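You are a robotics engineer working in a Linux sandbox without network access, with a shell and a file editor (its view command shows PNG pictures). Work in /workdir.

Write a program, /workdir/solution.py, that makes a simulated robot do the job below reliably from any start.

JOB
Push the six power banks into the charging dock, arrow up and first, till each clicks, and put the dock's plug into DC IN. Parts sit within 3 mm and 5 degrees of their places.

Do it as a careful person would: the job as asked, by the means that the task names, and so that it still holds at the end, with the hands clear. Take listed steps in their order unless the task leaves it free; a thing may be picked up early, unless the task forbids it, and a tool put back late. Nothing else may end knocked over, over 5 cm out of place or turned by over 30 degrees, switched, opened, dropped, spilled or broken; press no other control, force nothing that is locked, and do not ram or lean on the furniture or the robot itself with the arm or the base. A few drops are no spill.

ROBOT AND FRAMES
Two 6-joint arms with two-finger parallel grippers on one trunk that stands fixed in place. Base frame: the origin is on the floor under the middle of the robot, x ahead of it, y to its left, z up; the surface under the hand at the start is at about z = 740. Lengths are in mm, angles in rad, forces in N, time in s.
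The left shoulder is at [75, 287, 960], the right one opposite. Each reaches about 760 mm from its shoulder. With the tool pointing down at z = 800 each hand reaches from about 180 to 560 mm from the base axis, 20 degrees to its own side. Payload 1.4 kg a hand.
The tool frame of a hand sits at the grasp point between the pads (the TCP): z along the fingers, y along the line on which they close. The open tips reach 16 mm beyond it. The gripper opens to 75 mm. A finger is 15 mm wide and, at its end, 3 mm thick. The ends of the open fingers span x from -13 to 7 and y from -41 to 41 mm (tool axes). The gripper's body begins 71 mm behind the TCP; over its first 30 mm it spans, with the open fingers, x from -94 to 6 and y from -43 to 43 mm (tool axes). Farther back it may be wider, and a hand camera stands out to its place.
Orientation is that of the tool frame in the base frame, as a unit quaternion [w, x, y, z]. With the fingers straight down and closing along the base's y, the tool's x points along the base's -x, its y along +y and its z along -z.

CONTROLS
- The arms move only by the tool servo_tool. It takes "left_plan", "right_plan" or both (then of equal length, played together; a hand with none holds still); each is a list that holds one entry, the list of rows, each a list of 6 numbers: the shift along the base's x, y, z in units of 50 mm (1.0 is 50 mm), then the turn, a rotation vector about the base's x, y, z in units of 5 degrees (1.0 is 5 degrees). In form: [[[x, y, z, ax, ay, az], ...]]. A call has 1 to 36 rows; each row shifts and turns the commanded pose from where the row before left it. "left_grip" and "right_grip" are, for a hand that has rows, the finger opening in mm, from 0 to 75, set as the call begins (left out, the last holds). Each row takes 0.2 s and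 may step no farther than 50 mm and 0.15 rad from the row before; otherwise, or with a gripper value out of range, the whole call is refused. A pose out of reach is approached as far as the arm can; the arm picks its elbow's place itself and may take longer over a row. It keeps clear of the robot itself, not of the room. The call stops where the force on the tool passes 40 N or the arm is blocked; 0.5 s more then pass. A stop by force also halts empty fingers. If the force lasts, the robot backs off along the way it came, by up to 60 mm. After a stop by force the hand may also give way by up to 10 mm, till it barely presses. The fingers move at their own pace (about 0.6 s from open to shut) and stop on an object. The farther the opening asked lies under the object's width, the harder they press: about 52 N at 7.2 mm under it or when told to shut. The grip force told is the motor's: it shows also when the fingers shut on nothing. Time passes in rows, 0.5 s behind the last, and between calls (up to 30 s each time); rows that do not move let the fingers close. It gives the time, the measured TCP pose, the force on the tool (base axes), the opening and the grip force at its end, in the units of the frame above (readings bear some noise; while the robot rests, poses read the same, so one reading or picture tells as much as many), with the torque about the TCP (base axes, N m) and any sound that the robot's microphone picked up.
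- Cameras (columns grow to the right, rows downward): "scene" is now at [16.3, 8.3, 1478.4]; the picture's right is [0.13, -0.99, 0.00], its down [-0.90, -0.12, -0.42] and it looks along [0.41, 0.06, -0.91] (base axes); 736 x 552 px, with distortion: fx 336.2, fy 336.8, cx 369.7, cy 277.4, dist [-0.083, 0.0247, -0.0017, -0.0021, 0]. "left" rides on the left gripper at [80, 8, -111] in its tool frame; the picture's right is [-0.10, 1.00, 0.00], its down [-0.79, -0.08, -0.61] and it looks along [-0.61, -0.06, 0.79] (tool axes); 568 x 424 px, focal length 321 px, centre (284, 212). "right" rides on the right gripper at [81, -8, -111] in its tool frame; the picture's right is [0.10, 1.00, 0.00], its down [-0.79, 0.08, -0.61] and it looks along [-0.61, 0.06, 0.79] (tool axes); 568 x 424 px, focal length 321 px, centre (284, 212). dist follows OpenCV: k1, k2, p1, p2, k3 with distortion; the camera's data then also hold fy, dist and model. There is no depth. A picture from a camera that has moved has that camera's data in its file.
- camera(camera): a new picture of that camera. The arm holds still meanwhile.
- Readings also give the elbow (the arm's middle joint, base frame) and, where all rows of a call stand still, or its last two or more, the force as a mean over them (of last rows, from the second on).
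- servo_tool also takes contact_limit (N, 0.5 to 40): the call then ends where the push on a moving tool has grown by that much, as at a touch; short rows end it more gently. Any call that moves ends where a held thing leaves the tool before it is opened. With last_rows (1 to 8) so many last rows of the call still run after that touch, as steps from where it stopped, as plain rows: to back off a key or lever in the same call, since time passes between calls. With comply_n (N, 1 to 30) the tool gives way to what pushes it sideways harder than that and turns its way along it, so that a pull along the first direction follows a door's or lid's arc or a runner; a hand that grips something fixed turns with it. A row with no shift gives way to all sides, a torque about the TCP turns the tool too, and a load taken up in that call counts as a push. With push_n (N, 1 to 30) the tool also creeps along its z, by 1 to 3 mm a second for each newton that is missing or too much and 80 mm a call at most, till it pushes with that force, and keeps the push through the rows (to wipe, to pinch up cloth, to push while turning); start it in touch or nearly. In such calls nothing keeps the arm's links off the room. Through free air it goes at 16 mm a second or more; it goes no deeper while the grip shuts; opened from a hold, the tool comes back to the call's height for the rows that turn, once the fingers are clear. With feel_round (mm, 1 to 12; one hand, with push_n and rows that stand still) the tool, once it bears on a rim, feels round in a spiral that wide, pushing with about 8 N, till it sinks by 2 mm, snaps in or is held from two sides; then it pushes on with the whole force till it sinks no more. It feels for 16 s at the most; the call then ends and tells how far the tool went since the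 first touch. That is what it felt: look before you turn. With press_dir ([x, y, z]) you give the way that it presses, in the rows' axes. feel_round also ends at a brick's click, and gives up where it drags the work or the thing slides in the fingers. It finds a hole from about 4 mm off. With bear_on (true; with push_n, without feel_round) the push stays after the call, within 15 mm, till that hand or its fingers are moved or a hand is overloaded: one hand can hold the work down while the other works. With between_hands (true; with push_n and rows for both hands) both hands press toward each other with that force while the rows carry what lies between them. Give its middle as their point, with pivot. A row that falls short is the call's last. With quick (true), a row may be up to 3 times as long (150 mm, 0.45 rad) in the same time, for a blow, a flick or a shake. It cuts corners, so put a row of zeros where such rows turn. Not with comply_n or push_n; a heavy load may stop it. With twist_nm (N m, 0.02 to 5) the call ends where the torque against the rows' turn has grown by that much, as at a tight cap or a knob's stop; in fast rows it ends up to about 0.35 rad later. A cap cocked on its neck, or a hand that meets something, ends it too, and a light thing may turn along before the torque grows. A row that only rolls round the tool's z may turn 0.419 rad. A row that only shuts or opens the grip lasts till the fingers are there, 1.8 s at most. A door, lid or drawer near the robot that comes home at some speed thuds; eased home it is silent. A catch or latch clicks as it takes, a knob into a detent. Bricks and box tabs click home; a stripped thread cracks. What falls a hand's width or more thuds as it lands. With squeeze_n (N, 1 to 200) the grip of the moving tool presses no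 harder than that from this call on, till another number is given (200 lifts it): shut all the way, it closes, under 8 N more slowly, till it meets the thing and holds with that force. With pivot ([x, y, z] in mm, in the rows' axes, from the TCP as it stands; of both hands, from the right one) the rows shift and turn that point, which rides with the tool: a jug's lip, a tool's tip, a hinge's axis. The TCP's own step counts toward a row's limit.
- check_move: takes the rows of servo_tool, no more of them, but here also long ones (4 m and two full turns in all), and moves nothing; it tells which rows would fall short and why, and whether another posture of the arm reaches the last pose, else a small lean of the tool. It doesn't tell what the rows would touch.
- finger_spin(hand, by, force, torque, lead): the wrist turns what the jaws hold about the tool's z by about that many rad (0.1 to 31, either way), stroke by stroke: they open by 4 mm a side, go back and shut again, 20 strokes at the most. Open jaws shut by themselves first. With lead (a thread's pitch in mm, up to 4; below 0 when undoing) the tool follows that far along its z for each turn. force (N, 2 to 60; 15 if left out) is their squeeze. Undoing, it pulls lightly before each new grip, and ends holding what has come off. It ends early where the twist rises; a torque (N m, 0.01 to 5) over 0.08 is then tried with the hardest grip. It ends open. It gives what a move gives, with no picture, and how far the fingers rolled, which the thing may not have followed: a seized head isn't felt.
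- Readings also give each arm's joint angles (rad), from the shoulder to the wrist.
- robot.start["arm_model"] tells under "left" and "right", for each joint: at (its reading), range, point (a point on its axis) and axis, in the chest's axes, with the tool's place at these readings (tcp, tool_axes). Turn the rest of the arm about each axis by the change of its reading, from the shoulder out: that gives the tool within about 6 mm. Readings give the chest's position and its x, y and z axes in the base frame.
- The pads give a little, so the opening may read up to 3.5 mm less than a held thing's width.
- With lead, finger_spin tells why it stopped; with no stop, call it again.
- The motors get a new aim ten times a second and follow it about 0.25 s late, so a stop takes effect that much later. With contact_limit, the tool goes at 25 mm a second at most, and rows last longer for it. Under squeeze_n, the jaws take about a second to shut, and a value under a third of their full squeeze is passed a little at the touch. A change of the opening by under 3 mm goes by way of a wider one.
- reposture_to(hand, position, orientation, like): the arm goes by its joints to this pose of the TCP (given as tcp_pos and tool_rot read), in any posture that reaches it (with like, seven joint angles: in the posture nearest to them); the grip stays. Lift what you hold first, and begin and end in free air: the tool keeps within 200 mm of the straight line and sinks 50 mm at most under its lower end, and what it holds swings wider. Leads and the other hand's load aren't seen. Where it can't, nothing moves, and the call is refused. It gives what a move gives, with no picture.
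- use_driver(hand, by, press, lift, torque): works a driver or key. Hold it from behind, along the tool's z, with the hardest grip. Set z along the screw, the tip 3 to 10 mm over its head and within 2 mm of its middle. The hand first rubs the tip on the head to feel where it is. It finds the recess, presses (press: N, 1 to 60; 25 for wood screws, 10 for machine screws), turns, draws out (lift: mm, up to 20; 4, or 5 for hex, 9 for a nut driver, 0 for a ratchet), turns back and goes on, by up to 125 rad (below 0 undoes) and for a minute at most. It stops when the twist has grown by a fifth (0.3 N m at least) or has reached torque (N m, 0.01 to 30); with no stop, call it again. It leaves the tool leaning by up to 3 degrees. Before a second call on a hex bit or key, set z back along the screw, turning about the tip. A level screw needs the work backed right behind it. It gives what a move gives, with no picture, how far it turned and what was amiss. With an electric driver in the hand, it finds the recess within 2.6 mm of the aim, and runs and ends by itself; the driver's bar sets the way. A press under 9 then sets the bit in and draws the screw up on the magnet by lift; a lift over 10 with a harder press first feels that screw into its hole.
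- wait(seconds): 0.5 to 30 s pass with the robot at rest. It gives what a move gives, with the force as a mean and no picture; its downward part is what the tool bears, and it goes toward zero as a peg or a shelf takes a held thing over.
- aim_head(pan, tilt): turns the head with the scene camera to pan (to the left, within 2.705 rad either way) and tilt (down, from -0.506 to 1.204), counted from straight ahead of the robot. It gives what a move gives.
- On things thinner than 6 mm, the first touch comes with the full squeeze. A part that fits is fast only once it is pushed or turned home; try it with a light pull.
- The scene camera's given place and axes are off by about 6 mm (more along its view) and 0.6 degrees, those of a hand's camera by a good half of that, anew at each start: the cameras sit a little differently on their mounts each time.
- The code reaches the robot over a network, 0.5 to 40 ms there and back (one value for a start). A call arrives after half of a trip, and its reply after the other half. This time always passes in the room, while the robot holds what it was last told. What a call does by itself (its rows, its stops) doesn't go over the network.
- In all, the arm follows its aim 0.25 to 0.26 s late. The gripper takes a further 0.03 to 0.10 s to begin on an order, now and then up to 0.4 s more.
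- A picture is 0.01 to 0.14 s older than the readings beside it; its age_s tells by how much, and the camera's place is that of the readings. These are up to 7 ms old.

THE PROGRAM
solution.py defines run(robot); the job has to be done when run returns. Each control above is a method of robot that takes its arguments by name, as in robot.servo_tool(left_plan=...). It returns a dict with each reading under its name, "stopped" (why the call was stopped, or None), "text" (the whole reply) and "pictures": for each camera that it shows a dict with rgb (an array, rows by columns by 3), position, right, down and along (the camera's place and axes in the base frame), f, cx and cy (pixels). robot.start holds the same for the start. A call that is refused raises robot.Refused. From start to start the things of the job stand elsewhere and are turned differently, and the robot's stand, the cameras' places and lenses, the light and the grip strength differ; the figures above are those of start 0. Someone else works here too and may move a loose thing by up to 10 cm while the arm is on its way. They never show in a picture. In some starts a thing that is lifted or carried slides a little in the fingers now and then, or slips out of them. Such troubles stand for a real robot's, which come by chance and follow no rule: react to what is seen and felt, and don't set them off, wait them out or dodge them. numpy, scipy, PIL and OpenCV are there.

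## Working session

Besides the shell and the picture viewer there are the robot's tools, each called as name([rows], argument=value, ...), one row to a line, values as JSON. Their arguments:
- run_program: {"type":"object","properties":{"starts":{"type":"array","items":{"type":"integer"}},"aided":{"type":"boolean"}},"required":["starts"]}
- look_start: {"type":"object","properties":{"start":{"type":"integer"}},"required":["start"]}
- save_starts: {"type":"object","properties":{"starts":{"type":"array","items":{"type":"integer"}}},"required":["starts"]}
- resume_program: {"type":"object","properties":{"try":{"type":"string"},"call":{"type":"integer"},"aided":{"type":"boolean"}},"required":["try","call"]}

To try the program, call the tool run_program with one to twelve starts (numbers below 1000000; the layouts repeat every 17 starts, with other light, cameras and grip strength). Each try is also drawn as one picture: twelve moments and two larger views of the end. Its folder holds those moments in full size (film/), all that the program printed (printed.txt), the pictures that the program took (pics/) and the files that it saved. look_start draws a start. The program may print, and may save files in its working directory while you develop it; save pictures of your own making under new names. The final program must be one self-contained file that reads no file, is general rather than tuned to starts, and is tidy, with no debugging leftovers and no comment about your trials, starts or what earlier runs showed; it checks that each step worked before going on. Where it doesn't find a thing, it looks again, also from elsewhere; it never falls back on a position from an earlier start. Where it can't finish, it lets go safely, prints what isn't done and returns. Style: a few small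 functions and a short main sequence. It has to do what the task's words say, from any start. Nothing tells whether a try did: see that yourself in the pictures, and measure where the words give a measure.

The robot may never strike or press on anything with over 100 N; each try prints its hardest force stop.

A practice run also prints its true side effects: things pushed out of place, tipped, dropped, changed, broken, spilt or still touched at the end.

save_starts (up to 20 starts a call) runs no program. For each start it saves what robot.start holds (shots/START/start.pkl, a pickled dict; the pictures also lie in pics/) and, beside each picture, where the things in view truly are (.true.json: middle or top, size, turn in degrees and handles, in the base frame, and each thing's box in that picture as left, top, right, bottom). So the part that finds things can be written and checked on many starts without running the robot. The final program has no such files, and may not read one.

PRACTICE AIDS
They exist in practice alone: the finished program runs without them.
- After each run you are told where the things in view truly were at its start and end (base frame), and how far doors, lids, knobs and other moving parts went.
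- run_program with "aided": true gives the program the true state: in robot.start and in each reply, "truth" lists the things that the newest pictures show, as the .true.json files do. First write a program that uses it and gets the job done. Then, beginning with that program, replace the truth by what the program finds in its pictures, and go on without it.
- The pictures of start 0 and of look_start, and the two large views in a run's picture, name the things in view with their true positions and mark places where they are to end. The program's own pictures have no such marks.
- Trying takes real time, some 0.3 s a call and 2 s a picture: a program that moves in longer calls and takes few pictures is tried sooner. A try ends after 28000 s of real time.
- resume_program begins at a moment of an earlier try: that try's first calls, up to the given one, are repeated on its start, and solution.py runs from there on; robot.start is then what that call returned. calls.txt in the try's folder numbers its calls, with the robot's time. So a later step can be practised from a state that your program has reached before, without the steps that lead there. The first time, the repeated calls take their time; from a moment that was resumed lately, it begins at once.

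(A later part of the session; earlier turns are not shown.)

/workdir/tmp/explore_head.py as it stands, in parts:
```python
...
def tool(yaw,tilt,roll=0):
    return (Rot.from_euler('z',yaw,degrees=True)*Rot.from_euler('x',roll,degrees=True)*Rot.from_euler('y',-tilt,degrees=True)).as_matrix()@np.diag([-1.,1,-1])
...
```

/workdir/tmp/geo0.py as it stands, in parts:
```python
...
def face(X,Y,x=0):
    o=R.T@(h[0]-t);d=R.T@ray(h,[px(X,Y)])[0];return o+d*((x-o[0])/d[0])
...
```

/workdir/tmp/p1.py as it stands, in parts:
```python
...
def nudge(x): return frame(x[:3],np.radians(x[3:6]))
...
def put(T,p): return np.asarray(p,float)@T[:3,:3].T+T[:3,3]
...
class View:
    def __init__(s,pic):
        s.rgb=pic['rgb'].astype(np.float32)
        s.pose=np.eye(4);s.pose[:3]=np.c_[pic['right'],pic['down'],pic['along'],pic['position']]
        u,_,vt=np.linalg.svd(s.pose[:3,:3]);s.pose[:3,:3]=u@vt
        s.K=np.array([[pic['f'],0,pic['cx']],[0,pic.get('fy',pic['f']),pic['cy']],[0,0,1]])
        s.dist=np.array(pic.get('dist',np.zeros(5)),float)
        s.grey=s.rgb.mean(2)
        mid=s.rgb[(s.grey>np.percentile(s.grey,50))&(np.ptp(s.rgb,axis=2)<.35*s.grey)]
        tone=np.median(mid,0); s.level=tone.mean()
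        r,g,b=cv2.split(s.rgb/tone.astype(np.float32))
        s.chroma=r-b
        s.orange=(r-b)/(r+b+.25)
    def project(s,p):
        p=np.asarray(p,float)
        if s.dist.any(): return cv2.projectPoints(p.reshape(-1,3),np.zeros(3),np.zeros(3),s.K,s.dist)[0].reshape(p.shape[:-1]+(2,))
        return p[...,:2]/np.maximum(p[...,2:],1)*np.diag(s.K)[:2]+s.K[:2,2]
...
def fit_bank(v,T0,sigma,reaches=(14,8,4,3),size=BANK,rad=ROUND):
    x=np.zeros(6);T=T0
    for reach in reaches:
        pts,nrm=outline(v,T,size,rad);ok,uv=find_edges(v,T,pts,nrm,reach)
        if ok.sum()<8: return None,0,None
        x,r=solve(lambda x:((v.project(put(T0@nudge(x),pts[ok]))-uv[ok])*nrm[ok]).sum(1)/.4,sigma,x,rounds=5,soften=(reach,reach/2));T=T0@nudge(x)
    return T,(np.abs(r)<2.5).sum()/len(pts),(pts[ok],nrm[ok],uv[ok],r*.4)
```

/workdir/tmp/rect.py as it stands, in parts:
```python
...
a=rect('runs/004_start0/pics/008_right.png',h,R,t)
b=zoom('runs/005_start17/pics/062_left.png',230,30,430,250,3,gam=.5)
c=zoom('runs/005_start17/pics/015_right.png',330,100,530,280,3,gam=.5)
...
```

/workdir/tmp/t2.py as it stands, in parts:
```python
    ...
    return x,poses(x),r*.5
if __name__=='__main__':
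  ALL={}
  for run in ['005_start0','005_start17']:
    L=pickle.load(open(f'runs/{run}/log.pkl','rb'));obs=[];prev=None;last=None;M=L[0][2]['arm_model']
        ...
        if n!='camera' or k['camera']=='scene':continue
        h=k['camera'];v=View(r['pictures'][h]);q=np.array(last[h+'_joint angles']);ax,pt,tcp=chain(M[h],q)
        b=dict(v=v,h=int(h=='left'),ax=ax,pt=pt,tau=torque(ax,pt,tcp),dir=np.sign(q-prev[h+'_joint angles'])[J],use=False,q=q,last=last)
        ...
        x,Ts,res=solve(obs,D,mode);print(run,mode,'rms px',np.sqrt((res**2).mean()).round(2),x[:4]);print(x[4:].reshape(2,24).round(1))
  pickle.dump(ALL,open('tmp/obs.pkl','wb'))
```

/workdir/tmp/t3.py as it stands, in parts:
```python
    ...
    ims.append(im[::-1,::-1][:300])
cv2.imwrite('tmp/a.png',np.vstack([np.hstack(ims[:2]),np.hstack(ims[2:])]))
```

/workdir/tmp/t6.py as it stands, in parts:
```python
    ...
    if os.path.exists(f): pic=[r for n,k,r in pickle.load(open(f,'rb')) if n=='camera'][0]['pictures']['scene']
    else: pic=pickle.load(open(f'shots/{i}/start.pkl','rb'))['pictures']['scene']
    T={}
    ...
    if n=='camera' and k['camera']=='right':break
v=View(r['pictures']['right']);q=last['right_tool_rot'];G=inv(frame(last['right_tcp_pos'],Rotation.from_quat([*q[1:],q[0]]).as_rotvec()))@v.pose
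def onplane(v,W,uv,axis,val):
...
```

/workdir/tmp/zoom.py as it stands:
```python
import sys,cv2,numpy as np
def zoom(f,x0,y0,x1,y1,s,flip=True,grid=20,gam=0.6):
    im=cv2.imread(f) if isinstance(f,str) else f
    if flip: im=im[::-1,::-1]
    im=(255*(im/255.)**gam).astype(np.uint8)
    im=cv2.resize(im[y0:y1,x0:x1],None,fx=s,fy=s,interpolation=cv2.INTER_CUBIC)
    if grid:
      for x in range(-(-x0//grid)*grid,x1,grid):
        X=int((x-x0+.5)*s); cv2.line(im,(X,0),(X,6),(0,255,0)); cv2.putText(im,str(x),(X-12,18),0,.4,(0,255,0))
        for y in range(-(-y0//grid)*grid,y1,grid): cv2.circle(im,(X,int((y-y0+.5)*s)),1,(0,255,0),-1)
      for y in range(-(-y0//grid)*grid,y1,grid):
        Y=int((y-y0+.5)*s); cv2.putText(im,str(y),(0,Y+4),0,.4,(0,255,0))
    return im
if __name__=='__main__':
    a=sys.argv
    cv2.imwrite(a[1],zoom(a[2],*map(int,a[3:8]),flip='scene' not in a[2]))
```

run_program(starts=[5])

```text
start 5: the program ran to its end; ended at 35 s after 33 calls; force stops 0; side effects: none; picture: runs/007_start5/film.png
truly, at the start (base frame, mm): rental power bank middle [424.0, 58.0, 749.0], turned -71.0 degrees; rental power bank middle [406.0, 190.0, 749.0], turned -91.0 degrees; rental power bank middle [275.0, -7.0, 749.0], turned -82.0 degrees; rental power bank middle [240.0, 170.0, 749.0], turned -115.0 degrees; rental power bank middle [223.0, -129.0, 749.0], turned 11.0 degrees; rental power bank middle [244.0, -322.0, 749.0], turned 154.0 degrees; dock plug middle [422.0, -384.0, 747.0], turned -92.0 degrees; dock cord middle [428.0, -493.0, 743.0]
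truly, at the end (base frame, mm): rental power bank middle [424.0, 58.0, 749.0], turned -71.0 degrees; rental power bank middle [406.0, 190.0, 749.0], turned -91.0 degrees; rental power bank middle [275.0, -7.0, 749.0], turned -82.0 degrees; rental power bank middle [240.0, 170.0, 749.0], turned -115.0 degrees; rental power bank middle [223.0, -129.0, 749.0], turned 11.0 degrees; rental power bank middle [244.0, -322.0, 749.0], turned 154.0 degrees; dock plug middle [422.0, -384.0, 747.0], turned -92.0 degrees; dock cord middle [428.0, -493.0, 743.0]; dock leaflet middle [677.0, -32.0, 873.0], turned -90.0 degrees
[333.1, -149.8, 802.5]
0 [-0.4 -0.3 -0.4] [332.7, -150.1, 802.1] [-1.2, 0.0, 0.8] 0.8 
0x5 [-0.1  0.   0. ] [332.6, -150.1, 802.1] [-0.7, 1.1, 1.1] 1.5 
[0, 0.5, 0] [-0.2  0.  -0.9] [332.4, -150.1, 801.2] [-1.1, 0.3, 1.3] 0.7 
[0, 0.5, 0] [ 0.   0.  -0.1] [332.4, -150.1, 801.1] [-1.8, 0.1, 1.7] 0.8 
[0, 1, 0] [0.8 0.6 0.2] [333.2, -149.5, 801.3] [-0.9, 0.2, 1.0] 0.7 
[0, -1, 0] [-0.3 -1.1  0. ] [332.9, -150.6, 801.3] [2.1, 1.2, -1.0] 0.7 
[0, -1, 0] [-0.3 -0.9 -0.6] [332.6, -151.5, 800.7] [0.7, 2.1, -0.8] 0.7 
[0, 2, 0] [-0.6  0.9 -0.2] [332.0, -150.6, 800.5] [0.3, 0.3, 0.2] 0.8 
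[0, 0, 0.5] [0. 0. 0.] [332.0, -150.6, 800.5] [-0.2, -0.8, -0.1] 0.7 
[0, 0, 0.5] [ 0.9 -0.4  0.5] [332.9, -151.0, 801.0] [0.4, 0.0, -1.8] 0.8 
[0, 0, 1] [-0.3  0.3  1. ] [332.6, -150.7, 802.0] [0.3, 0.6, -1.3] 0.7 
[0, 0, -1] [-0.3  0.2 -0.2] [332.3, -150.5, 801.8] [-1.1, -1.3, 0.6] 0.7 
[0, 0, -1] [ 0.3  0.5 -0.8] [332.6, -150.0, 801.0] [-0.6, 0.1, 1.3] 0.8 
[0, 0, -2] [-0.3  0.  -2.7] [332.3, -150.0, 798.3] [0.1, -0.3, 0.6] 0.7 
[-1, 0, 0] [0. 0. 0.] [332.3, -150.0, 798.3] [-0.3, -0.8, 0.9] 0.7 
[2, 0, 0] [ 2.  -0.2  0.5] [334.3, -150.2, 798.8] [-2.2, -0.1, 1.2] 0.7 
[0, 1, 0]+ [0. 0. 0.] [334.3, -150.2, 798.8] [-1.6, -1.1, 1.2] 1.6 
[0, -1, 0]+ [0.1 0.  0. ] [334.4, -150.2, 798.8] [-1.2, -0.4, 0.9] 1.5 
[0, 0, 1]+ [-0.8  0.5  0.3] [333.6, -149.7, 799.1] [-1.1, 0.0, -0.7] 1.5 
[0, 0, -1]+ [-0.2 -0.8 -0.6] [333.4, -150.5, 798.5] [0.1, 0.3, 0.0] 1.6 
probe [13.7 -0.1  0.7] [349.4, -149.3, 782.4] [-0.8, 0.3, 3.2] 2.0 stopped in row 7 (right hand): the force on the tool changed by as much as was asked; the commanded pose now lies on the row's line, as far along as the tool got
back [-29.5  -1.7  -0.2] [319.9, -151.0, 782.2] [2.6, 0.2, -1.3] 1.0 
table [  0.2   0.8 -16.9] [335.4, -190.2, 764.2] [0.7, 0.2, 1.7] 2.8 stopped in row 11 (right hand): the force on the tool changed by as much as was asked; the commanded pose now lies on the row's line, as far along as the tool got
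0 [0. 0. 0.] [335.4, -190.2, 764.2] [0.2, 0.6, 2.8] 1.1 
up [0.  0.6 2. ] [335.4, -189.6, 766.2] [-0.2, 0.2, -2.0] 0.8 
up [-0.7  0.  19.8] [334.7, -189.6, 786.0] [1.7, 0.0, -2.7] 0.7
```

```bash
cd /workdir; cat > tmp/t7.py <<'E'
import sys,pickle
sys.path.insert(0,'tmp')
from t2 import *
from zoom import zoom
ALL=pickle.load(open('tmp/obs.pkl','rb'));obs,D=ALL['005_start17']
b=obs[1];v=b['v'];T0=b['T']@nudge([-62,3,9,0,0,-79]);T,q,e=fit_bank(v,T0,[9,9,3,1,1,3]);print(q)
X,Y=np.meshgrid(np.arange(-60,60,.25),-np.arange(-32,32,.25));uv=v.project(put(T,np.stack([X,Y,0*X+9],-1))).astype(np.float32)
a=cv2.remap(v.rgb[:,:,::-1].astype(np.uint8),uv[...,0],uv[...,1],cv2.INTER_CUBIC)
for x in range(-50,60,10):
    for y in range(-30,40,10): cv2.circle(a,((x+60)*4,(32-y)*4),1,(0,255,0),-1)
p=zoom('runs/004_start0/pics/025_right.png',230,230,310,340,6,grid=10,gam=.5)
p2=zoom('runs/004_start0/pics/030_right.png',255,255,315,340,7,grid=10,gam=.5)
p3=zoom('runs/005_start17/pics/062_left.png',250,255,320,290,6,grid=10,gam=.5)
o=np.zeros((660,1400,3),np.uint8);o[:256,:480]=a;o[:,490:970]=p;o[:595,980:]=p2;o[300:510,:420]=p3;cv2.imwrite('tmp/a.png',o)
# fingertips in all start pictures
for h in ('left','right'):
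    ims=np.array([View(pickle.load(open(f'shots/{i}/start.pkl','rb'))['pictures'][h]).grey for i in range(17)])
    cv2.imwrite(f'tmp/{h}.png',np.vstack([np.hstack([cv2.resize(255*(im[145:205,c-30:c+30]/255)**.6,None,fx=1.5,fy=1.5) for im in ims]) for c in (200,370)]))
cv2.imwrite('tmp/b.png',np.vstack([cv2.imread('tmp/left.png'),cv2.imread('tmp/right.png')]))
E
python3 tmp/t7.py
```

```text
0.8125[ WARN:0@5.450] global loadsave.cpp:1063 imwrite_ Unsupported depth image for selected encoder is fallbacked to CV_8U.
```

View /workdir/tmp/a.png

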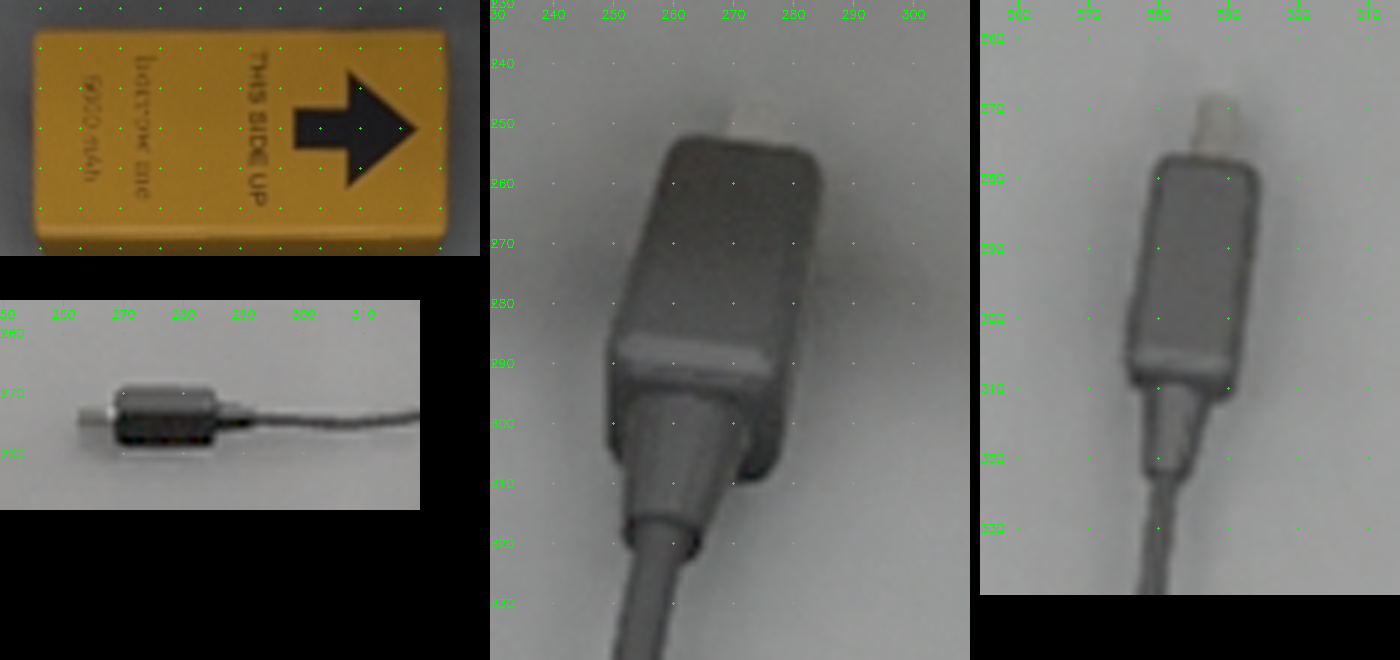

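View /workdir/tmp/b.png

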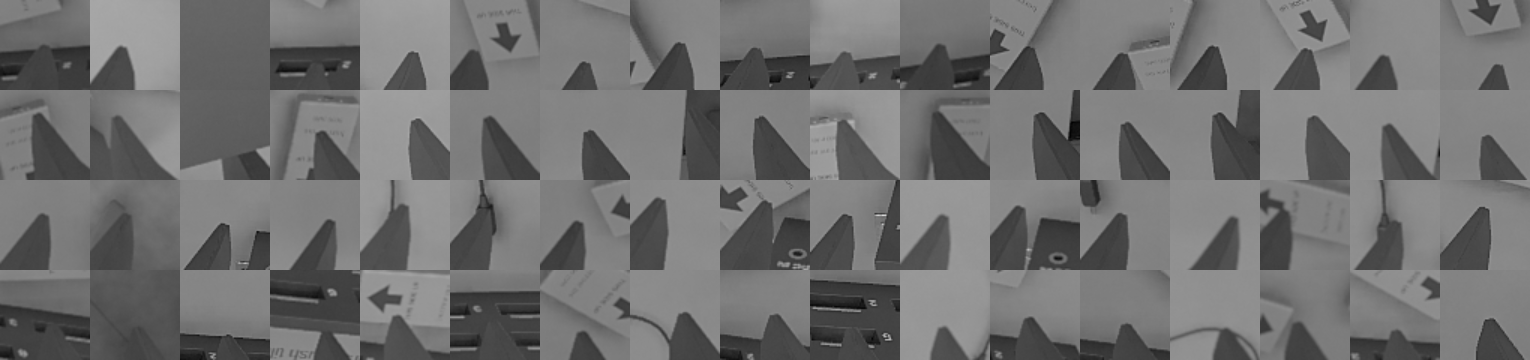

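```bash
cd /workdir; mkdir -p src; cat > src/a_geometry.py <<'E'
"""Load six power banks into the charging dock and put the dock's plug into DC IN.

Lengths are in mm and angles in degrees. Poses are 4x4 matrices. The dock's frame has its origin at
the middle of its front foot, x into the slots and z up; a part's x points the way it goes in.
"""
import heapq
import itertools
from collections import namedtuple

import cv2
import numpy as np
from numpy.linalg import inv, norm
from scipy.linalg import block_diag
from scipy.ndimage import map_coordinates
from scipy.spatial.transform import Rotation

# ---------------------------------------------------------------- shapes

SIGNS = np.array(list(itertools.product((-1, 1), repeat=3)))
UP = np.array([0., 0., 1.])
TABLE_Z = 740.
DOCK_SIZE = np.array([100., 290., 116.])
LABEL_SIZE = np.array([82., 272., 0.])
SLOTS = [np.array([0., y, z]) for z in (34., 82.) for y in (100., 22., -56.)]
JACK = np.array([0., -122., 58.])
ARROW = np.array([(13.5, 5), (27, 5), (27, 15), (44, 0), (27, -15), (27, -5), (13.5, -5)])
ROBOT_BASE = (np.array([41., 0., 830.]), np.array([238., 860., 60.]))
SIDES = {"left": 1, "right": -1}
# A finger from its end upward, in tool axes: z, least x, most x, thickness.
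FINGER = np.array([(14, -10, 2, 3), (-11, -30, 4, 8), (-22, -40, 5, 12), (-39, -58, 7, 19),
                   (-52, -97, 9, 26), (-70, -97, 9, 28)], float)
FINGER_END = np.array([-4., 0., 14.])

Part = namedtuple("Part", "name size rounding dark")
BANK = Part("power bank", np.array([104., 52., 18.]), 2.5, False)
PLUG = Part("plug", np.array([28., 14., 14.]), 2.0, True)


class Setback(Exception):
    """A step did not work; the job may go on from a new look at the table."""


# ---------------------------------------------------------------- poses

def frame(x=0., y=0., z=0., rx=0., ry=0., rz=0.):
    """The pose with this position and this rotation vector."""
    pose = np.eye(4)
    pose[:3, :3] = cv2.Rodrigues(np.radians([rx, ry, rz]))[0]
    pose[:3, 3] = x, y, z
    return pose


def twist(pose):
    """The six numbers from which frame() makes this pose."""
    return np.r_[pose[:3, 3], Rotation.from_matrix(pose[:3, :3]).as_rotvec(degrees=True)]


def put(pose, points):
    return np.asarray(points, float) @ np.swapaxes(pose[..., :3, :3], -1, -2) + (
        pose[:3, 3] if pose.ndim == 2 else pose[:, None, :3, 3])


def unit(vectors):
    return vectors / (norm(vectors, axis=-1, keepdims=True) + 1e-12)


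def dot(a, b):
    return (a * b).sum(-1)


def heading(pose):
    return np.degrees(np.arctan2(pose[1, 0], pose[0, 0]))


def stance(tilt, yaw=0., roll=0.):
    """The tool with its fingers down, leaning ahead by tilt."""
    return frame(rz=yaw) @ frame(rx=roll) @ frame(ry=-tilt) @ np.diag([-1., 1., -1., 1.])


def difference(a, b):
    """Shift and turn from pose a to pose b, in base axes."""
    return np.r_[b[:3, 3] - a[:3, 3], twist(b @ inv(a))[3:]]


def distance(a, b):
    step = difference(a, b)
    return norm(step[:3]) + 2.5 * norm(step[3:])


def between(a, b, shift, turn):
    """The poses after a on the straight way to b, at most so far apart."""
    step = difference(a, b)
    count = int(np.ceil(max(norm(step[:3]) / shift, norm(step[3:]) / turn, 1)))
    steps = np.outer(np.arange(1, count + 1) / count, step)
    poses = np.tile(a, (count, 1, 1))
    poses[:, :3, :3] = Rotation.from_rotvec(steps[:, 3:], degrees=True).as_matrix() @ a[:3, :3]
    poses[:, :3, 3] += steps[:, :3]
    return poses


def grid(*axes):
    return np.stack(np.meshgrid(*axes, indexing="ij"), -1).reshape(-1, len(axes)).astype(float)


# ---------------------------------------------------------------- the arm

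def linkage(tool, side):
    """Joint axes, points on them, and the room left to the arm's limits, for tool poses."""
    x, z, tcp = tool[..., :3, 0], tool[..., :3, 2], tool[..., :3, 3]
    foot = np.array([60., 300. * side, 960.]) + 0 * tcp
    wrist = tcp - 166.3 * z - 44. * x
    out = unit((wrist - foot) * [1, 1, 0])
    across = np.cross(UP, out)
    link = unit(z - dot(z, across)[..., None] * across)
    swivel = np.cross(link, across)
    shoulder, knuckle = foot + 20. * out, wrist - 74. * link
    upper, fore, span = 264., 252.2, norm(knuckle - shoulder, axis=-1)

    def pitch(v):
        return np.arctan2(v[..., 2], dot(v, out))

    rise = pitch(knuckle - shoulder) + np.arccos(np.clip(
        (upper ** 2 + span ** 2 - fore ** 2) / (2 * upper * span), -1, 1))
    elbow = shoulder + upper * (np.cos(rise)[..., None] * out + np.sin(rise)[..., None] * UP)
    bend = pitch(knuckle - elbow) - 0.24 - pitch(link)
    roll = np.arccos(np.clip(-dot(x, swivel), -1, 1))
    room = np.min([(upper + fore - span) / 1.5, (span - 120) / 1.5,
                   np.degrees(1.536 - np.abs(bend)), np.degrees(2.059 - roll)], axis=0)
    return [UP + 0 * out, across, across, across, swivel, z], [foot, shoulder, elbow, knuckle, wrist, wrist], room


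def hand_shape(gap, side):
    """Balls (x, y, z, radius in tool axes) that cover the fingers, the gripper and its camera."""
    balls = []
    for z in np.linspace(14, -70, 11):
        least, most, thick = (np.interp(-z, -FINGER[:, 0], FINGER[:, i]) for i in (1, 2, 3))
        ys = [s * (gap / 2 + t) for s in (1, -1) for t in (0, thick)]
        balls.append(grid(np.linspace(least, most, int((most - least) / 14) + 2), ys, [z], [0]))
    balls.append(grid(np.linspace(-85, -5, 5), np.linspace(-36, 36, 5), [-85], [14]))
    balls.append(grid([-44], [0], [-115, -140, -170], [40]))
    balls.append(grid([15, 30, 45, 60], [8 * side], [-125], [8]))
    balls.append(grid([86], [8 * side], [-123], [21]))
    return np.vstack(balls)


def part_shape(part, grip):
    """Balls that cover a part which sits at grip in the tool's frame."""
    half = part.size / 2 - 4
    centres = grid(*(np.linspace(-h, h, int(h / 7) + 2) for h in half))
    return np.c_[put(grip, centres), np.full(len(centres), 4.)]


def clearance(tools, balls, boxes):
    """The least distance between balls that ride on the tool poses and boxes (pose, size)."""
    points, radii = put(tools, balls[:, :3]).reshape(-1, 3), np.tile(balls[:, 3], len(tools))
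    least = np.inf
    for pose, size in boxes:
        beyond = np.abs(put(inv(pose), points)) - size / 2
        outside = np.maximum(beyond, 0)
        least = min(least, (np.sqrt(dot(outside, outside)) + np.minimum(beyond.max(1), 0) - radii).min())
    return least


E
cat > src/b_vision.py <<'E'
# ---------------------------------------------------------------- pictures

class View:
    """A picture, its camera as read, and maps of how bright and how orange it is."""

    def __init__(self, camera, picture, tool=None):
        self.camera, self.tool = camera, tool
        axes = np.c_[picture["right"], picture["down"], picture["along"]]
        self.pose = frame(*picture["position"], *Rotation.from_matrix(axes).as_rotvec(degrees=True))
        self.matrix = np.array([[picture["f"], 0, picture["cx"]],
                                [0, picture.get("fy", picture["f"]), picture["cy"]], [0, 0, 1.]])
        self.dist = np.array(picture.get("dist", np.zeros(5)), float)
        rgb = picture["rgb"].astype(np.float32)
        grey = rgb.mean(2)
        plain = np.ptp(rgb, axis=2) < 0.35 * grey + 5
        neutral = np.median(rgb[plain & (grey >= np.percentile(grey[plain], 70))], axis=0)
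        red, green, blue = cv2.split(rgb / neutral)
        self.grey = (red + green + blue) / 3
        self.chroma = red - blue
        self.orange = (red - blue) / (red + blue + 0.25)

    def project(self, points):
        """Pixels of points that are given in the camera's frame."""
        x, y = np.moveaxis(points[..., :2] / np.maximum(points[..., 2:], 1), -1, 0)
        k1, k2, p1, p2, k3 = self.dist
        r2 = np.minimum(x * x + y * y, 3)
        gain = 1 + r2 * (k1 + r2 * (k2 + r2 * k3))
        bent = np.stack([x * gain + 2 * p1 * x * y + p2 * (r2 + 2 * x * x),
                         y * gain + 2 * p2 * x * y + p1 * (r2 + 2 * y * y)], -1)
        return bent * np.diag(self.matrix)[:2] + self.matrix[:2, 2]

    def on_level(self, pose, pixels, z):
        """Where pixels lie on the level z, for the camera at pose."""
        flat = cv2.undistortPoints(np.array(pixels, float).reshape(-1, 1, 2), self.matrix, self.dist)[:, 0]
        rays = np.c_[flat, np.ones(len(flat))] @ pose[:3, :3].T
        return pose[:3, 3] + rays * (z - pose[2, 3]) / np.minimum(rays[:, 2:], -0.05)

    def at(self, image, pose, points, outside=0.):
        """The image's values at points of a thing whose pose in the camera's frame is given."""
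        return sample(image, self.project(put(pose, points)), outside)


def sample(image, pixels, outside=0.):
    return map_coordinates(image, [pixels[..., 1], pixels[..., 0]], order=1, cval=outside)


def summit(before, top, after):
    """Where a parabola through three neighbouring values peaks, counted from the middle one."""
    return 0.5 * (before - after) / np.minimum(before - 2 * top + after, -1e-9)


# Points of a model, the picture directions in which they were measured, and where they were seen.
Matches = namedtuple("Matches", "points normals pixels sought noise")


def match_outline(view, pose, reach, corners, rounding, dark):
    """Find the outline of a convex thing within reach pixels of where pose puts it."""
    placed = put(pose, corners)
    pixels = view.project(placed)
    ring = cv2.convexHull(pixels.astype(np.float32), returnPoints=False).ravel()
    points, normals = [], []
    for i, j in zip(ring, np.roll(ring, -1)):
        outward = unit(np.cross(placed[i], placed[j]))
        outward *= np.sign(outward @ (placed[i] - placed.mean(0)))
        count = int(np.clip(norm(pixels[i] - pixels[j]) / 4, 1, 14))
        points += list(np.linspace(placed[i], placed[j], count + 2)[1:-1] + rounding * outward)
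        normals += [unit(outward[:2])] * count
    points, normals = np.array(points), np.array(normals)
    steps = np.arange(-reach - 3, reach + 3.1, 0.5)
    lines = view.project(points)[:, None] + steps[:, None] * normals[:, None]
    value = sample(-view.grey if dark else view.chroma, lines, np.nan)
    drop = np.nan_to_num(value[:, 4:-8] - value[:, 8:-4])
    if dark:
        plausible = value[:, :-12] > 0.8 * value[:, 12:]
    else:
        orange = sample(view.orange, lines, np.nan)
        plausible = (orange[:, :-12] > 0.25) & (orange[:, 12:] < 0.2)
    score = drop * plausible * (1 - 0.5 * (steps[6:-6] / reach) ** 2)
    rows, best = np.arange(len(points)), score[:, 1:-1].argmax(1) + 1
    before, top, after = (drop[rows, best + k] for k in (-1, 0, 1))
    good = (score[rows, best] > 0.06) & (top >= before) & (top >= after)
    found = lines[rows, best + 6] + 0.5 * summit(before, top, after)[:, None] * normals
    return Matches(put(inv(pose), points)[good], normals[good], found[good], len(points), 0.8)


def match_part(part):
    corners = SIGNS * (part.size / 2 - part.rounding)
    return lambda view, pose, reach: match_outline(view, pose, reach, corners, part.rounding, part.dark)


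def match_label(view, pose, reach):
    corners = SIGNS[::2] * LABEL_SIZE / 2 + DOCK_SIZE * [0.5, 0, 1]
    return match_outline(view, pose, reach, corners, 0, False)


def match_fingers(gap):
    def match(view, pose, reach):
        both = []
        for side in (1, -1):
            corners = [(x, side * (gap / 2 + y), z) for z, least, most, thick in FINGER[:2]
                       for x in (least, most) for y in (0, thick)]
            both.append(match_outline(view, pose, reach, np.array(corners), 0, True))
        return Matches(*(np.vstack([m[k] for m in both]) for k in range(3)), sum(m.sought for m in both), 0.8)
    return match


def face_marks():
    """Place, pattern (2 px a mm) and blur of the digits, strip ends and ring on the dock's face."""
    def inside(d):
        return (1 - np.tanh(d / 0.9)) / 2

    y, z = np.meshgrid(*[np.arange(-20, 21) / 2] * 2)
    marks = [(JACK + [-0.7, 0, 0], inside(np.hypot(y, z) - 7.5) - 1.5 * inside(np.hypot(y, z) - 3.5), 0.1)]
    for slot in SLOTS:
        marks.append((slot + [-0.2, 33.5, 0], np.exp(-(y / 3.2) ** 4 - (z / 4.6) ** 4)[6:-6, 8:-8], 2.))
        for side in (1, -1):
            strip = inside(np.abs(z) - 1.4) * inside(-side * y)
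            marks.append((slot + [-0.3, side * 20.3, 13.9], strip[10:-10, 6:-6], 0.1))
    return [(place, pattern.astype(np.float32), blur) for place, pattern, blur in marks]


FACE_MARKS = face_marks()


def match_face(view, pose, reach):
    """Find the marks on the dock's face within reach mm of where pose puts them."""
    points, pixels, slack = [], [], int(2 * reach)
    for place, pattern, blur in FACE_MARKS:
        rows, columns = np.array(pattern.shape) // 2 + slack
        y, z = np.meshgrid(-np.arange(-columns, columns + 1) / 2, -np.arange(-rows, rows + 1) / 2)
        patch = view.at(view.grey, pose, place + np.stack([0 * y, y, z], -1), -1)
        score = cv2.matchTemplate(cv2.GaussianBlur(patch, (0, 0), blur), pattern, cv2.TM_CCOEFF_NORMED)
        j, k = np.unravel_index(score.argmax(), score.shape)
        seen = patch[j:j + pattern.shape[0], k:k + pattern.shape[1]]
        if 0 < j < 2 * slack and 0 < k < 2 * slack and score[j, k] > 0.75 and seen.min() > 0 and seen.std() > 0.04:
            off = np.array([0, k - slack + summit(*score[j, k - 1:k + 2]), j - slack + summit(*score[j - 1:j + 2, k])])
            points += [place] * 2
            pixels += [view.project(put(pose, place - off / 2))] * 2
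    return Matches(np.reshape(points, (-1, 3)), np.tile(np.eye(2), (len(points) // 2, 1)),
                   np.reshape(pixels, (-1, 2)), 2 * len(FACE_MARKS), 0.3)


def spot_dock(view):
    """The dock's rough pose, from the orange label on its top; None if that is not in view."""
    orange = view.orange > 0.3
    if not orange.any():
        return None
    mask = orange & (view.chroma > 0.6 * np.percentile(view.chroma[orange], 75))
    for contour in cv2.findContours(mask.astype(np.uint8), cv2.RETR_EXTERNAL, cv2.CHAIN_APPROX_NONE)[0]:
        rim = view.on_level(view.pose, contour, TABLE_Z + DOCK_SIZE[2])[:, :2].astype(np.float32)
        (x, y), sides, angle = cv2.minAreaRect(rim)
        if (np.abs(sorted(sides) - LABEL_SIZE[:2]) < (15, 25)).all() and cv2.contourArea(rim) > 0.8 * np.prod(sides):
            away = np.degrees(np.arctan2(y, x))
            yaw = away + (angle + 90 * (sides[0] > sides[1]) - away + 90) % 180 - 90
            return frame(x, y, TABLE_Z, rz=yaw) @ frame(-DOCK_SIZE[0] / 2)
    return None


def search_dock(view, guess):
    """The dock's pose in the camera's frame that best fits its colours, some degrees round guess."""
    depth, width, height = DOCK_SIZE
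    along = np.linspace(5 - width / 2, width / 2 - 5, 24)
    orange = cv2.GaussianBlur(np.clip(view.orange / 0.35, 0, 1), (0, 0), 2)
    dark = cv2.GaussianBlur(np.clip(1.6 - 2 * view.grey, 0, 1), (0, 0), 2)
    strips = np.vstack([slot + grid([0], np.linspace(-18, 18, 10), [13.9]) for slot in SLOTS])
    terms = [(1., orange, grid(np.linspace(14, depth - 14, 5), along * 0.93, [height])), (1., orange, strips),
             (0.7, dark, grid([4, depth - 4], along, [height])), (1., dark, grid([0], along, [5, 17, 58, 108])),
             (-0.5, dark, grid([-8], along, [0]))]

    def best(poses):
        return poses[sum(w * view.at(image, poses, points).mean(1) for w, image, points in terms).argmax()]

    turns = grid(np.arange(-10, 11), np.arange(-10, 11), np.arange(-9, 10, 3))
    pose = best(np.array([frame(0, 0, 0, *turn) for turn in turns]) @ guess)
    random, middle = np.random.default_rng(0), frame(30, 0, 80)
    for scale in (4, 3, 2, 2, 1.5, 1, 1, 0.5):
        tries = np.r_[np.zeros((1, 6)), random.normal(size=(150, 6)) * scale * [1, 1, 1, 0.4, 0.4, 0.4]]
        pose = best(pose @ middle @ np.array([frame(*t) for t in tries]) @ inv(middle))
    return pose


# ---------------------------------------------------------------- what is believed

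def solve(errors, mean, cov, x, noise, tolerance):
    """Robust Gauss-Newton under a normal prior; returns the estimate, its covariance and the errors."""
    prior = inv(cov)
    for scale in np.geomspace(tolerance, 0.5, 5):
        error = errors(x)
        slope = np.array([errors(x + step) - error for step in np.eye(len(x)) * 1e-4]).T / 1e-4
        weighted = slope.T / (noise ** 2 * (1 + (error / scale) ** 2))
        after = inv(weighted @ slope + prior)
        x = x - after @ (weighted @ error + prior @ (x - mean))
    return x, after, errors(x)


Sight = namedtuple("Sight", "pose share state cov")


class Belief:
    """The dock's pose and how far the joints and cameras truly lie from their readings.

    Every picture refines it. An arm has fixed joint offsets, a sag under its weight and a small
    stray part that is forgotten as it moves on.
    """
    DOCK, MOUNT = slice(0, 6), {"scene": slice(6, 12), "left": slice(12, 18), "right": slice(18, 24)}
    OFFSET = {"left": slice(24, 30), "right": slice(30, 36)}
    SAG = {"left": slice(36, 42), "right": slice(42, 48)}
    STRAY = {"left": slice(48, 54), "right": slice(54, 60)}
    STRAY_SIZE = np.array([0.1, 0.1, 0.15, 0.3, 0.25, 0.25])

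    def __init__(self, dock):
        self.first_dock, self.state = dock, np.zeros(60)
        self.cov = np.diag(np.r_[25, 25, 4, 0.05, 0.05, 2, 6, 6, 10, 0.6, 0.6, 0.6,
                                 [3, 3, 5, 0.35, 0.35, 0.35] * 2, [1.2, 1.2, 1.2, 3, 2, 3] * 2,
                                 [0.01, 0.3, 0.4, 1.2, 1, 0.3] * 2, self.STRAY_SIZE, self.STRAY_SIZE] ** 2)

    def dock(self, state=None):
        return self.first_dock @ frame(*(self.state if state is None else state)[self.DOCK])

    def bias(self, name, tool):
        """A function of the state: what turns this arm's read poses near tool into true ones."""
        axes, points, _ = linkage(tool, SIDES[name])
        axes, points = np.array(axes), np.array(points)
        lever = dot(np.cross(UP, put(tool, [-44, 0, -110]) - points), axes) / 100

        def bias(state):
            total = np.eye(4)
            angles = state[self.OFFSET[name]] + state[self.STRAY[name]] + state[self.SAG[name]] * lever
            for axis, point, angle in zip(axes, points, angles):
                turn = frame(0, 0, 0, *axis * angle)
                turn[:3, 3] = point - turn[:3, :3] @ point
                total = total @ turn
            return total
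        return bias

    def true(self, name, read):
        return self.bias(name, read)(self.state) @ read

    def read(self, name, true):
        read = true
        for _ in range(4):
            read = inv(self.bias(name, read)(self.state)) @ true
        return read

    def camera(self, view):
        """A function of the state: the camera's true pose for this view."""
        bias = self.bias(view.camera, view.tool) if view.camera in SIDES else lambda state: np.eye(4)
        return lambda state: bias(state) @ view.pose @ frame(*state[self.MOUNT[view.camera]])

    def moved(self, name, way):
        keep, stray = 0.9 * np.exp(-way / 150), self.STRAY[name]
        self.state[stray] *= keep
        self.cov[stray] *= keep
        self.cov[:, stray] *= keep
        self.cov[stray, stray] += np.diag((1 - keep ** 2) * self.STRAY_SIZE ** 2)

    def sight(self, view, place, match, reaches, spread=(0.01,) * 6, hint=None):
        """Fit a thing, expected at place(state) give or take spread, to a view.

        The result holds its pose in the frame of place, the share of its features that fit and the
        belief that would follow. hint is a pose in the camera's frame from which to start.
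        """
        camera = self.camera(view)
        x = mean = np.r_[self.state, np.zeros(6)]
        cov = block_diag(self.cov, np.diag(np.square(spread)))

        def seen(x):
            return inv(camera(x)) @ place(x) @ frame(*x[-6:])

        if hint is not None:
            x = solve(lambda x: twist(inv(hint) @ seen(x)) * [0.1, 0.1, 0.1, 0.1, 0.1, 0.1], mean, cov, x, 0.1, 10)[0]
        for reach in reaches:
            m = match(view, seen(x), reach)
            if len(m.points) < 4:
                return Sight(np.eye(4), 0., self.state, self.cov)
            x, after, error = solve(lambda x: dot(view.project(put(seen(x), m.points)) - m.pixels, m.normals),
                                    mean, cov, x, m.noise, reach)
        DEBUG.append(dict(view=view, m=m, error=error, seen=seen(x), jump=twist(inv(seen(mean)) @ seen(x))))  # DBG
        return Sight(frame(*x[-6:]), (np.abs(error) < 1).sum() / m.sought, x[:-6], after[:-6, :-6])

    def adopt(self, sight, least):
        """Take over what a sight taught if enough of it fitted."""
        if sight.share >= least:
            self.state, self.cov = sight.state, sight.cov
        return sight.share >= least


E
cat > tmp/t8.py <<'E'
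import pickle,time,json
DEBUG=[]
exec(open('src/a_geometry.py').read());exec(open('src/b_vision.py').read())
np.set_printoptions(precision=2,suppress=True,linewidth=200)
def rd(r,h):
    q=r[h+'_tool_rot'];return frame(*r[h+'_tcp_pos'],*Rotation.from_quat([*q[1:],q[0]]).as_rotvec(degrees=True))
if __name__=='__main__':
  # finger model: bundle adjustment over start pictures
  G=[]
  for i in range(17):
    s=pickle.load(open(f'shots/{i}/start.pkl','rb'))
    for h in SIDES:
        T=rd(s,h);v=View(h,s['pictures'][h],T);B=Belief(np.eye(4))
        if i<2:
            a,p,room=linkage(T,SIDES[h]);print(p[2],s[h+'_elbow'],room,twist(inv(T)@v.pose))
        bias=B.bias(h,T)
        S=B.sight(v,lambda x:bias(x)@T,match_fingers(s[h+'_finger_gap']),(14,8,4,3))
        if S.share>.45:
            G.append(S.state[B.MOUNT[h]]);d=DEBUG[-1];print(i,h,round(S.share,2),G[-1][:3],np.median(np.abs(d['error'])).round(2))
  print(np.mean(G,0),np.std(G,0))
  ims=[]
  for d in DEBUG[:34]:
    im=cv2.cvtColor(cv2.resize((d['view'].grey.clip(0,1.3)*190).astype(np.uint8),None,fx=3,fy=3,interpolation=cv2.INTER_CUBIC),8)
    for p,e in zip(d['m'].pixels,d['error']): cv2.circle(im,tuple(((p+.5)*3).astype(int)),1,(0,255,0) if abs(e)<1 else (0,0,255),-1)
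    for p in d['view'].project(put(d['seen'],[(x,s*(37.4+y),z) for s in (1,-1) for z,l,m,t in FINGER[:2] for x in (l,m) for y in (0,t)])): cv2.circle(im,tuple(((p+.5)*3).astype(int)),2,(255,0,0),-1)
    ims.append(im[450:780,430:1270])
  cv2.imwrite('tmp/a.png',np.vstack([np.hstack([ims[k] for k in r]) for r in ([7,11],[24,31])]))
E
python3 tmp/t8.py
```

```text
[ 114.78  252.23 1218.69] [115.8, 251.4, 1220.3] 2.8581558737336192 [  80.96    8.21 -110.59  -28.46  -31.34   91.67]
[ 115.98 -271.5  1220.51] [117.8, -274.2, 1221.6] 3.512227075171697 [  81.56   -8.11 -111.4   -30.51  -27.79   81.02]
[  96.93  308.23 1223.4 ] [96.4, 305.7, 1224.0] 3.7774255882496215 [  79.8     7.98 -110.52  -28.4   -31.38   91.92]
[ 200.2  -299.98 1195.05] [201.3, -300.1, 1197.1] 28.142219637270184 [  79.49   -7.59 -111.28  -30.5   -27.76   81.26]
4 left 0.49 [-2.22  2.81  2.17] 0.38
10 right 0.45 [-1.02  0.99  1.48] 0.33
11 left 0.47 [0.85 3.34 6.83] 0.43
16 left 0.47 [-1.75 -1.08 -9.08] 0.4
[-1.03  1.51  0.35 -0.06 -0.02  0.1 ] [1.17 1.73 5.82 0.04 0.05 0.07]
```

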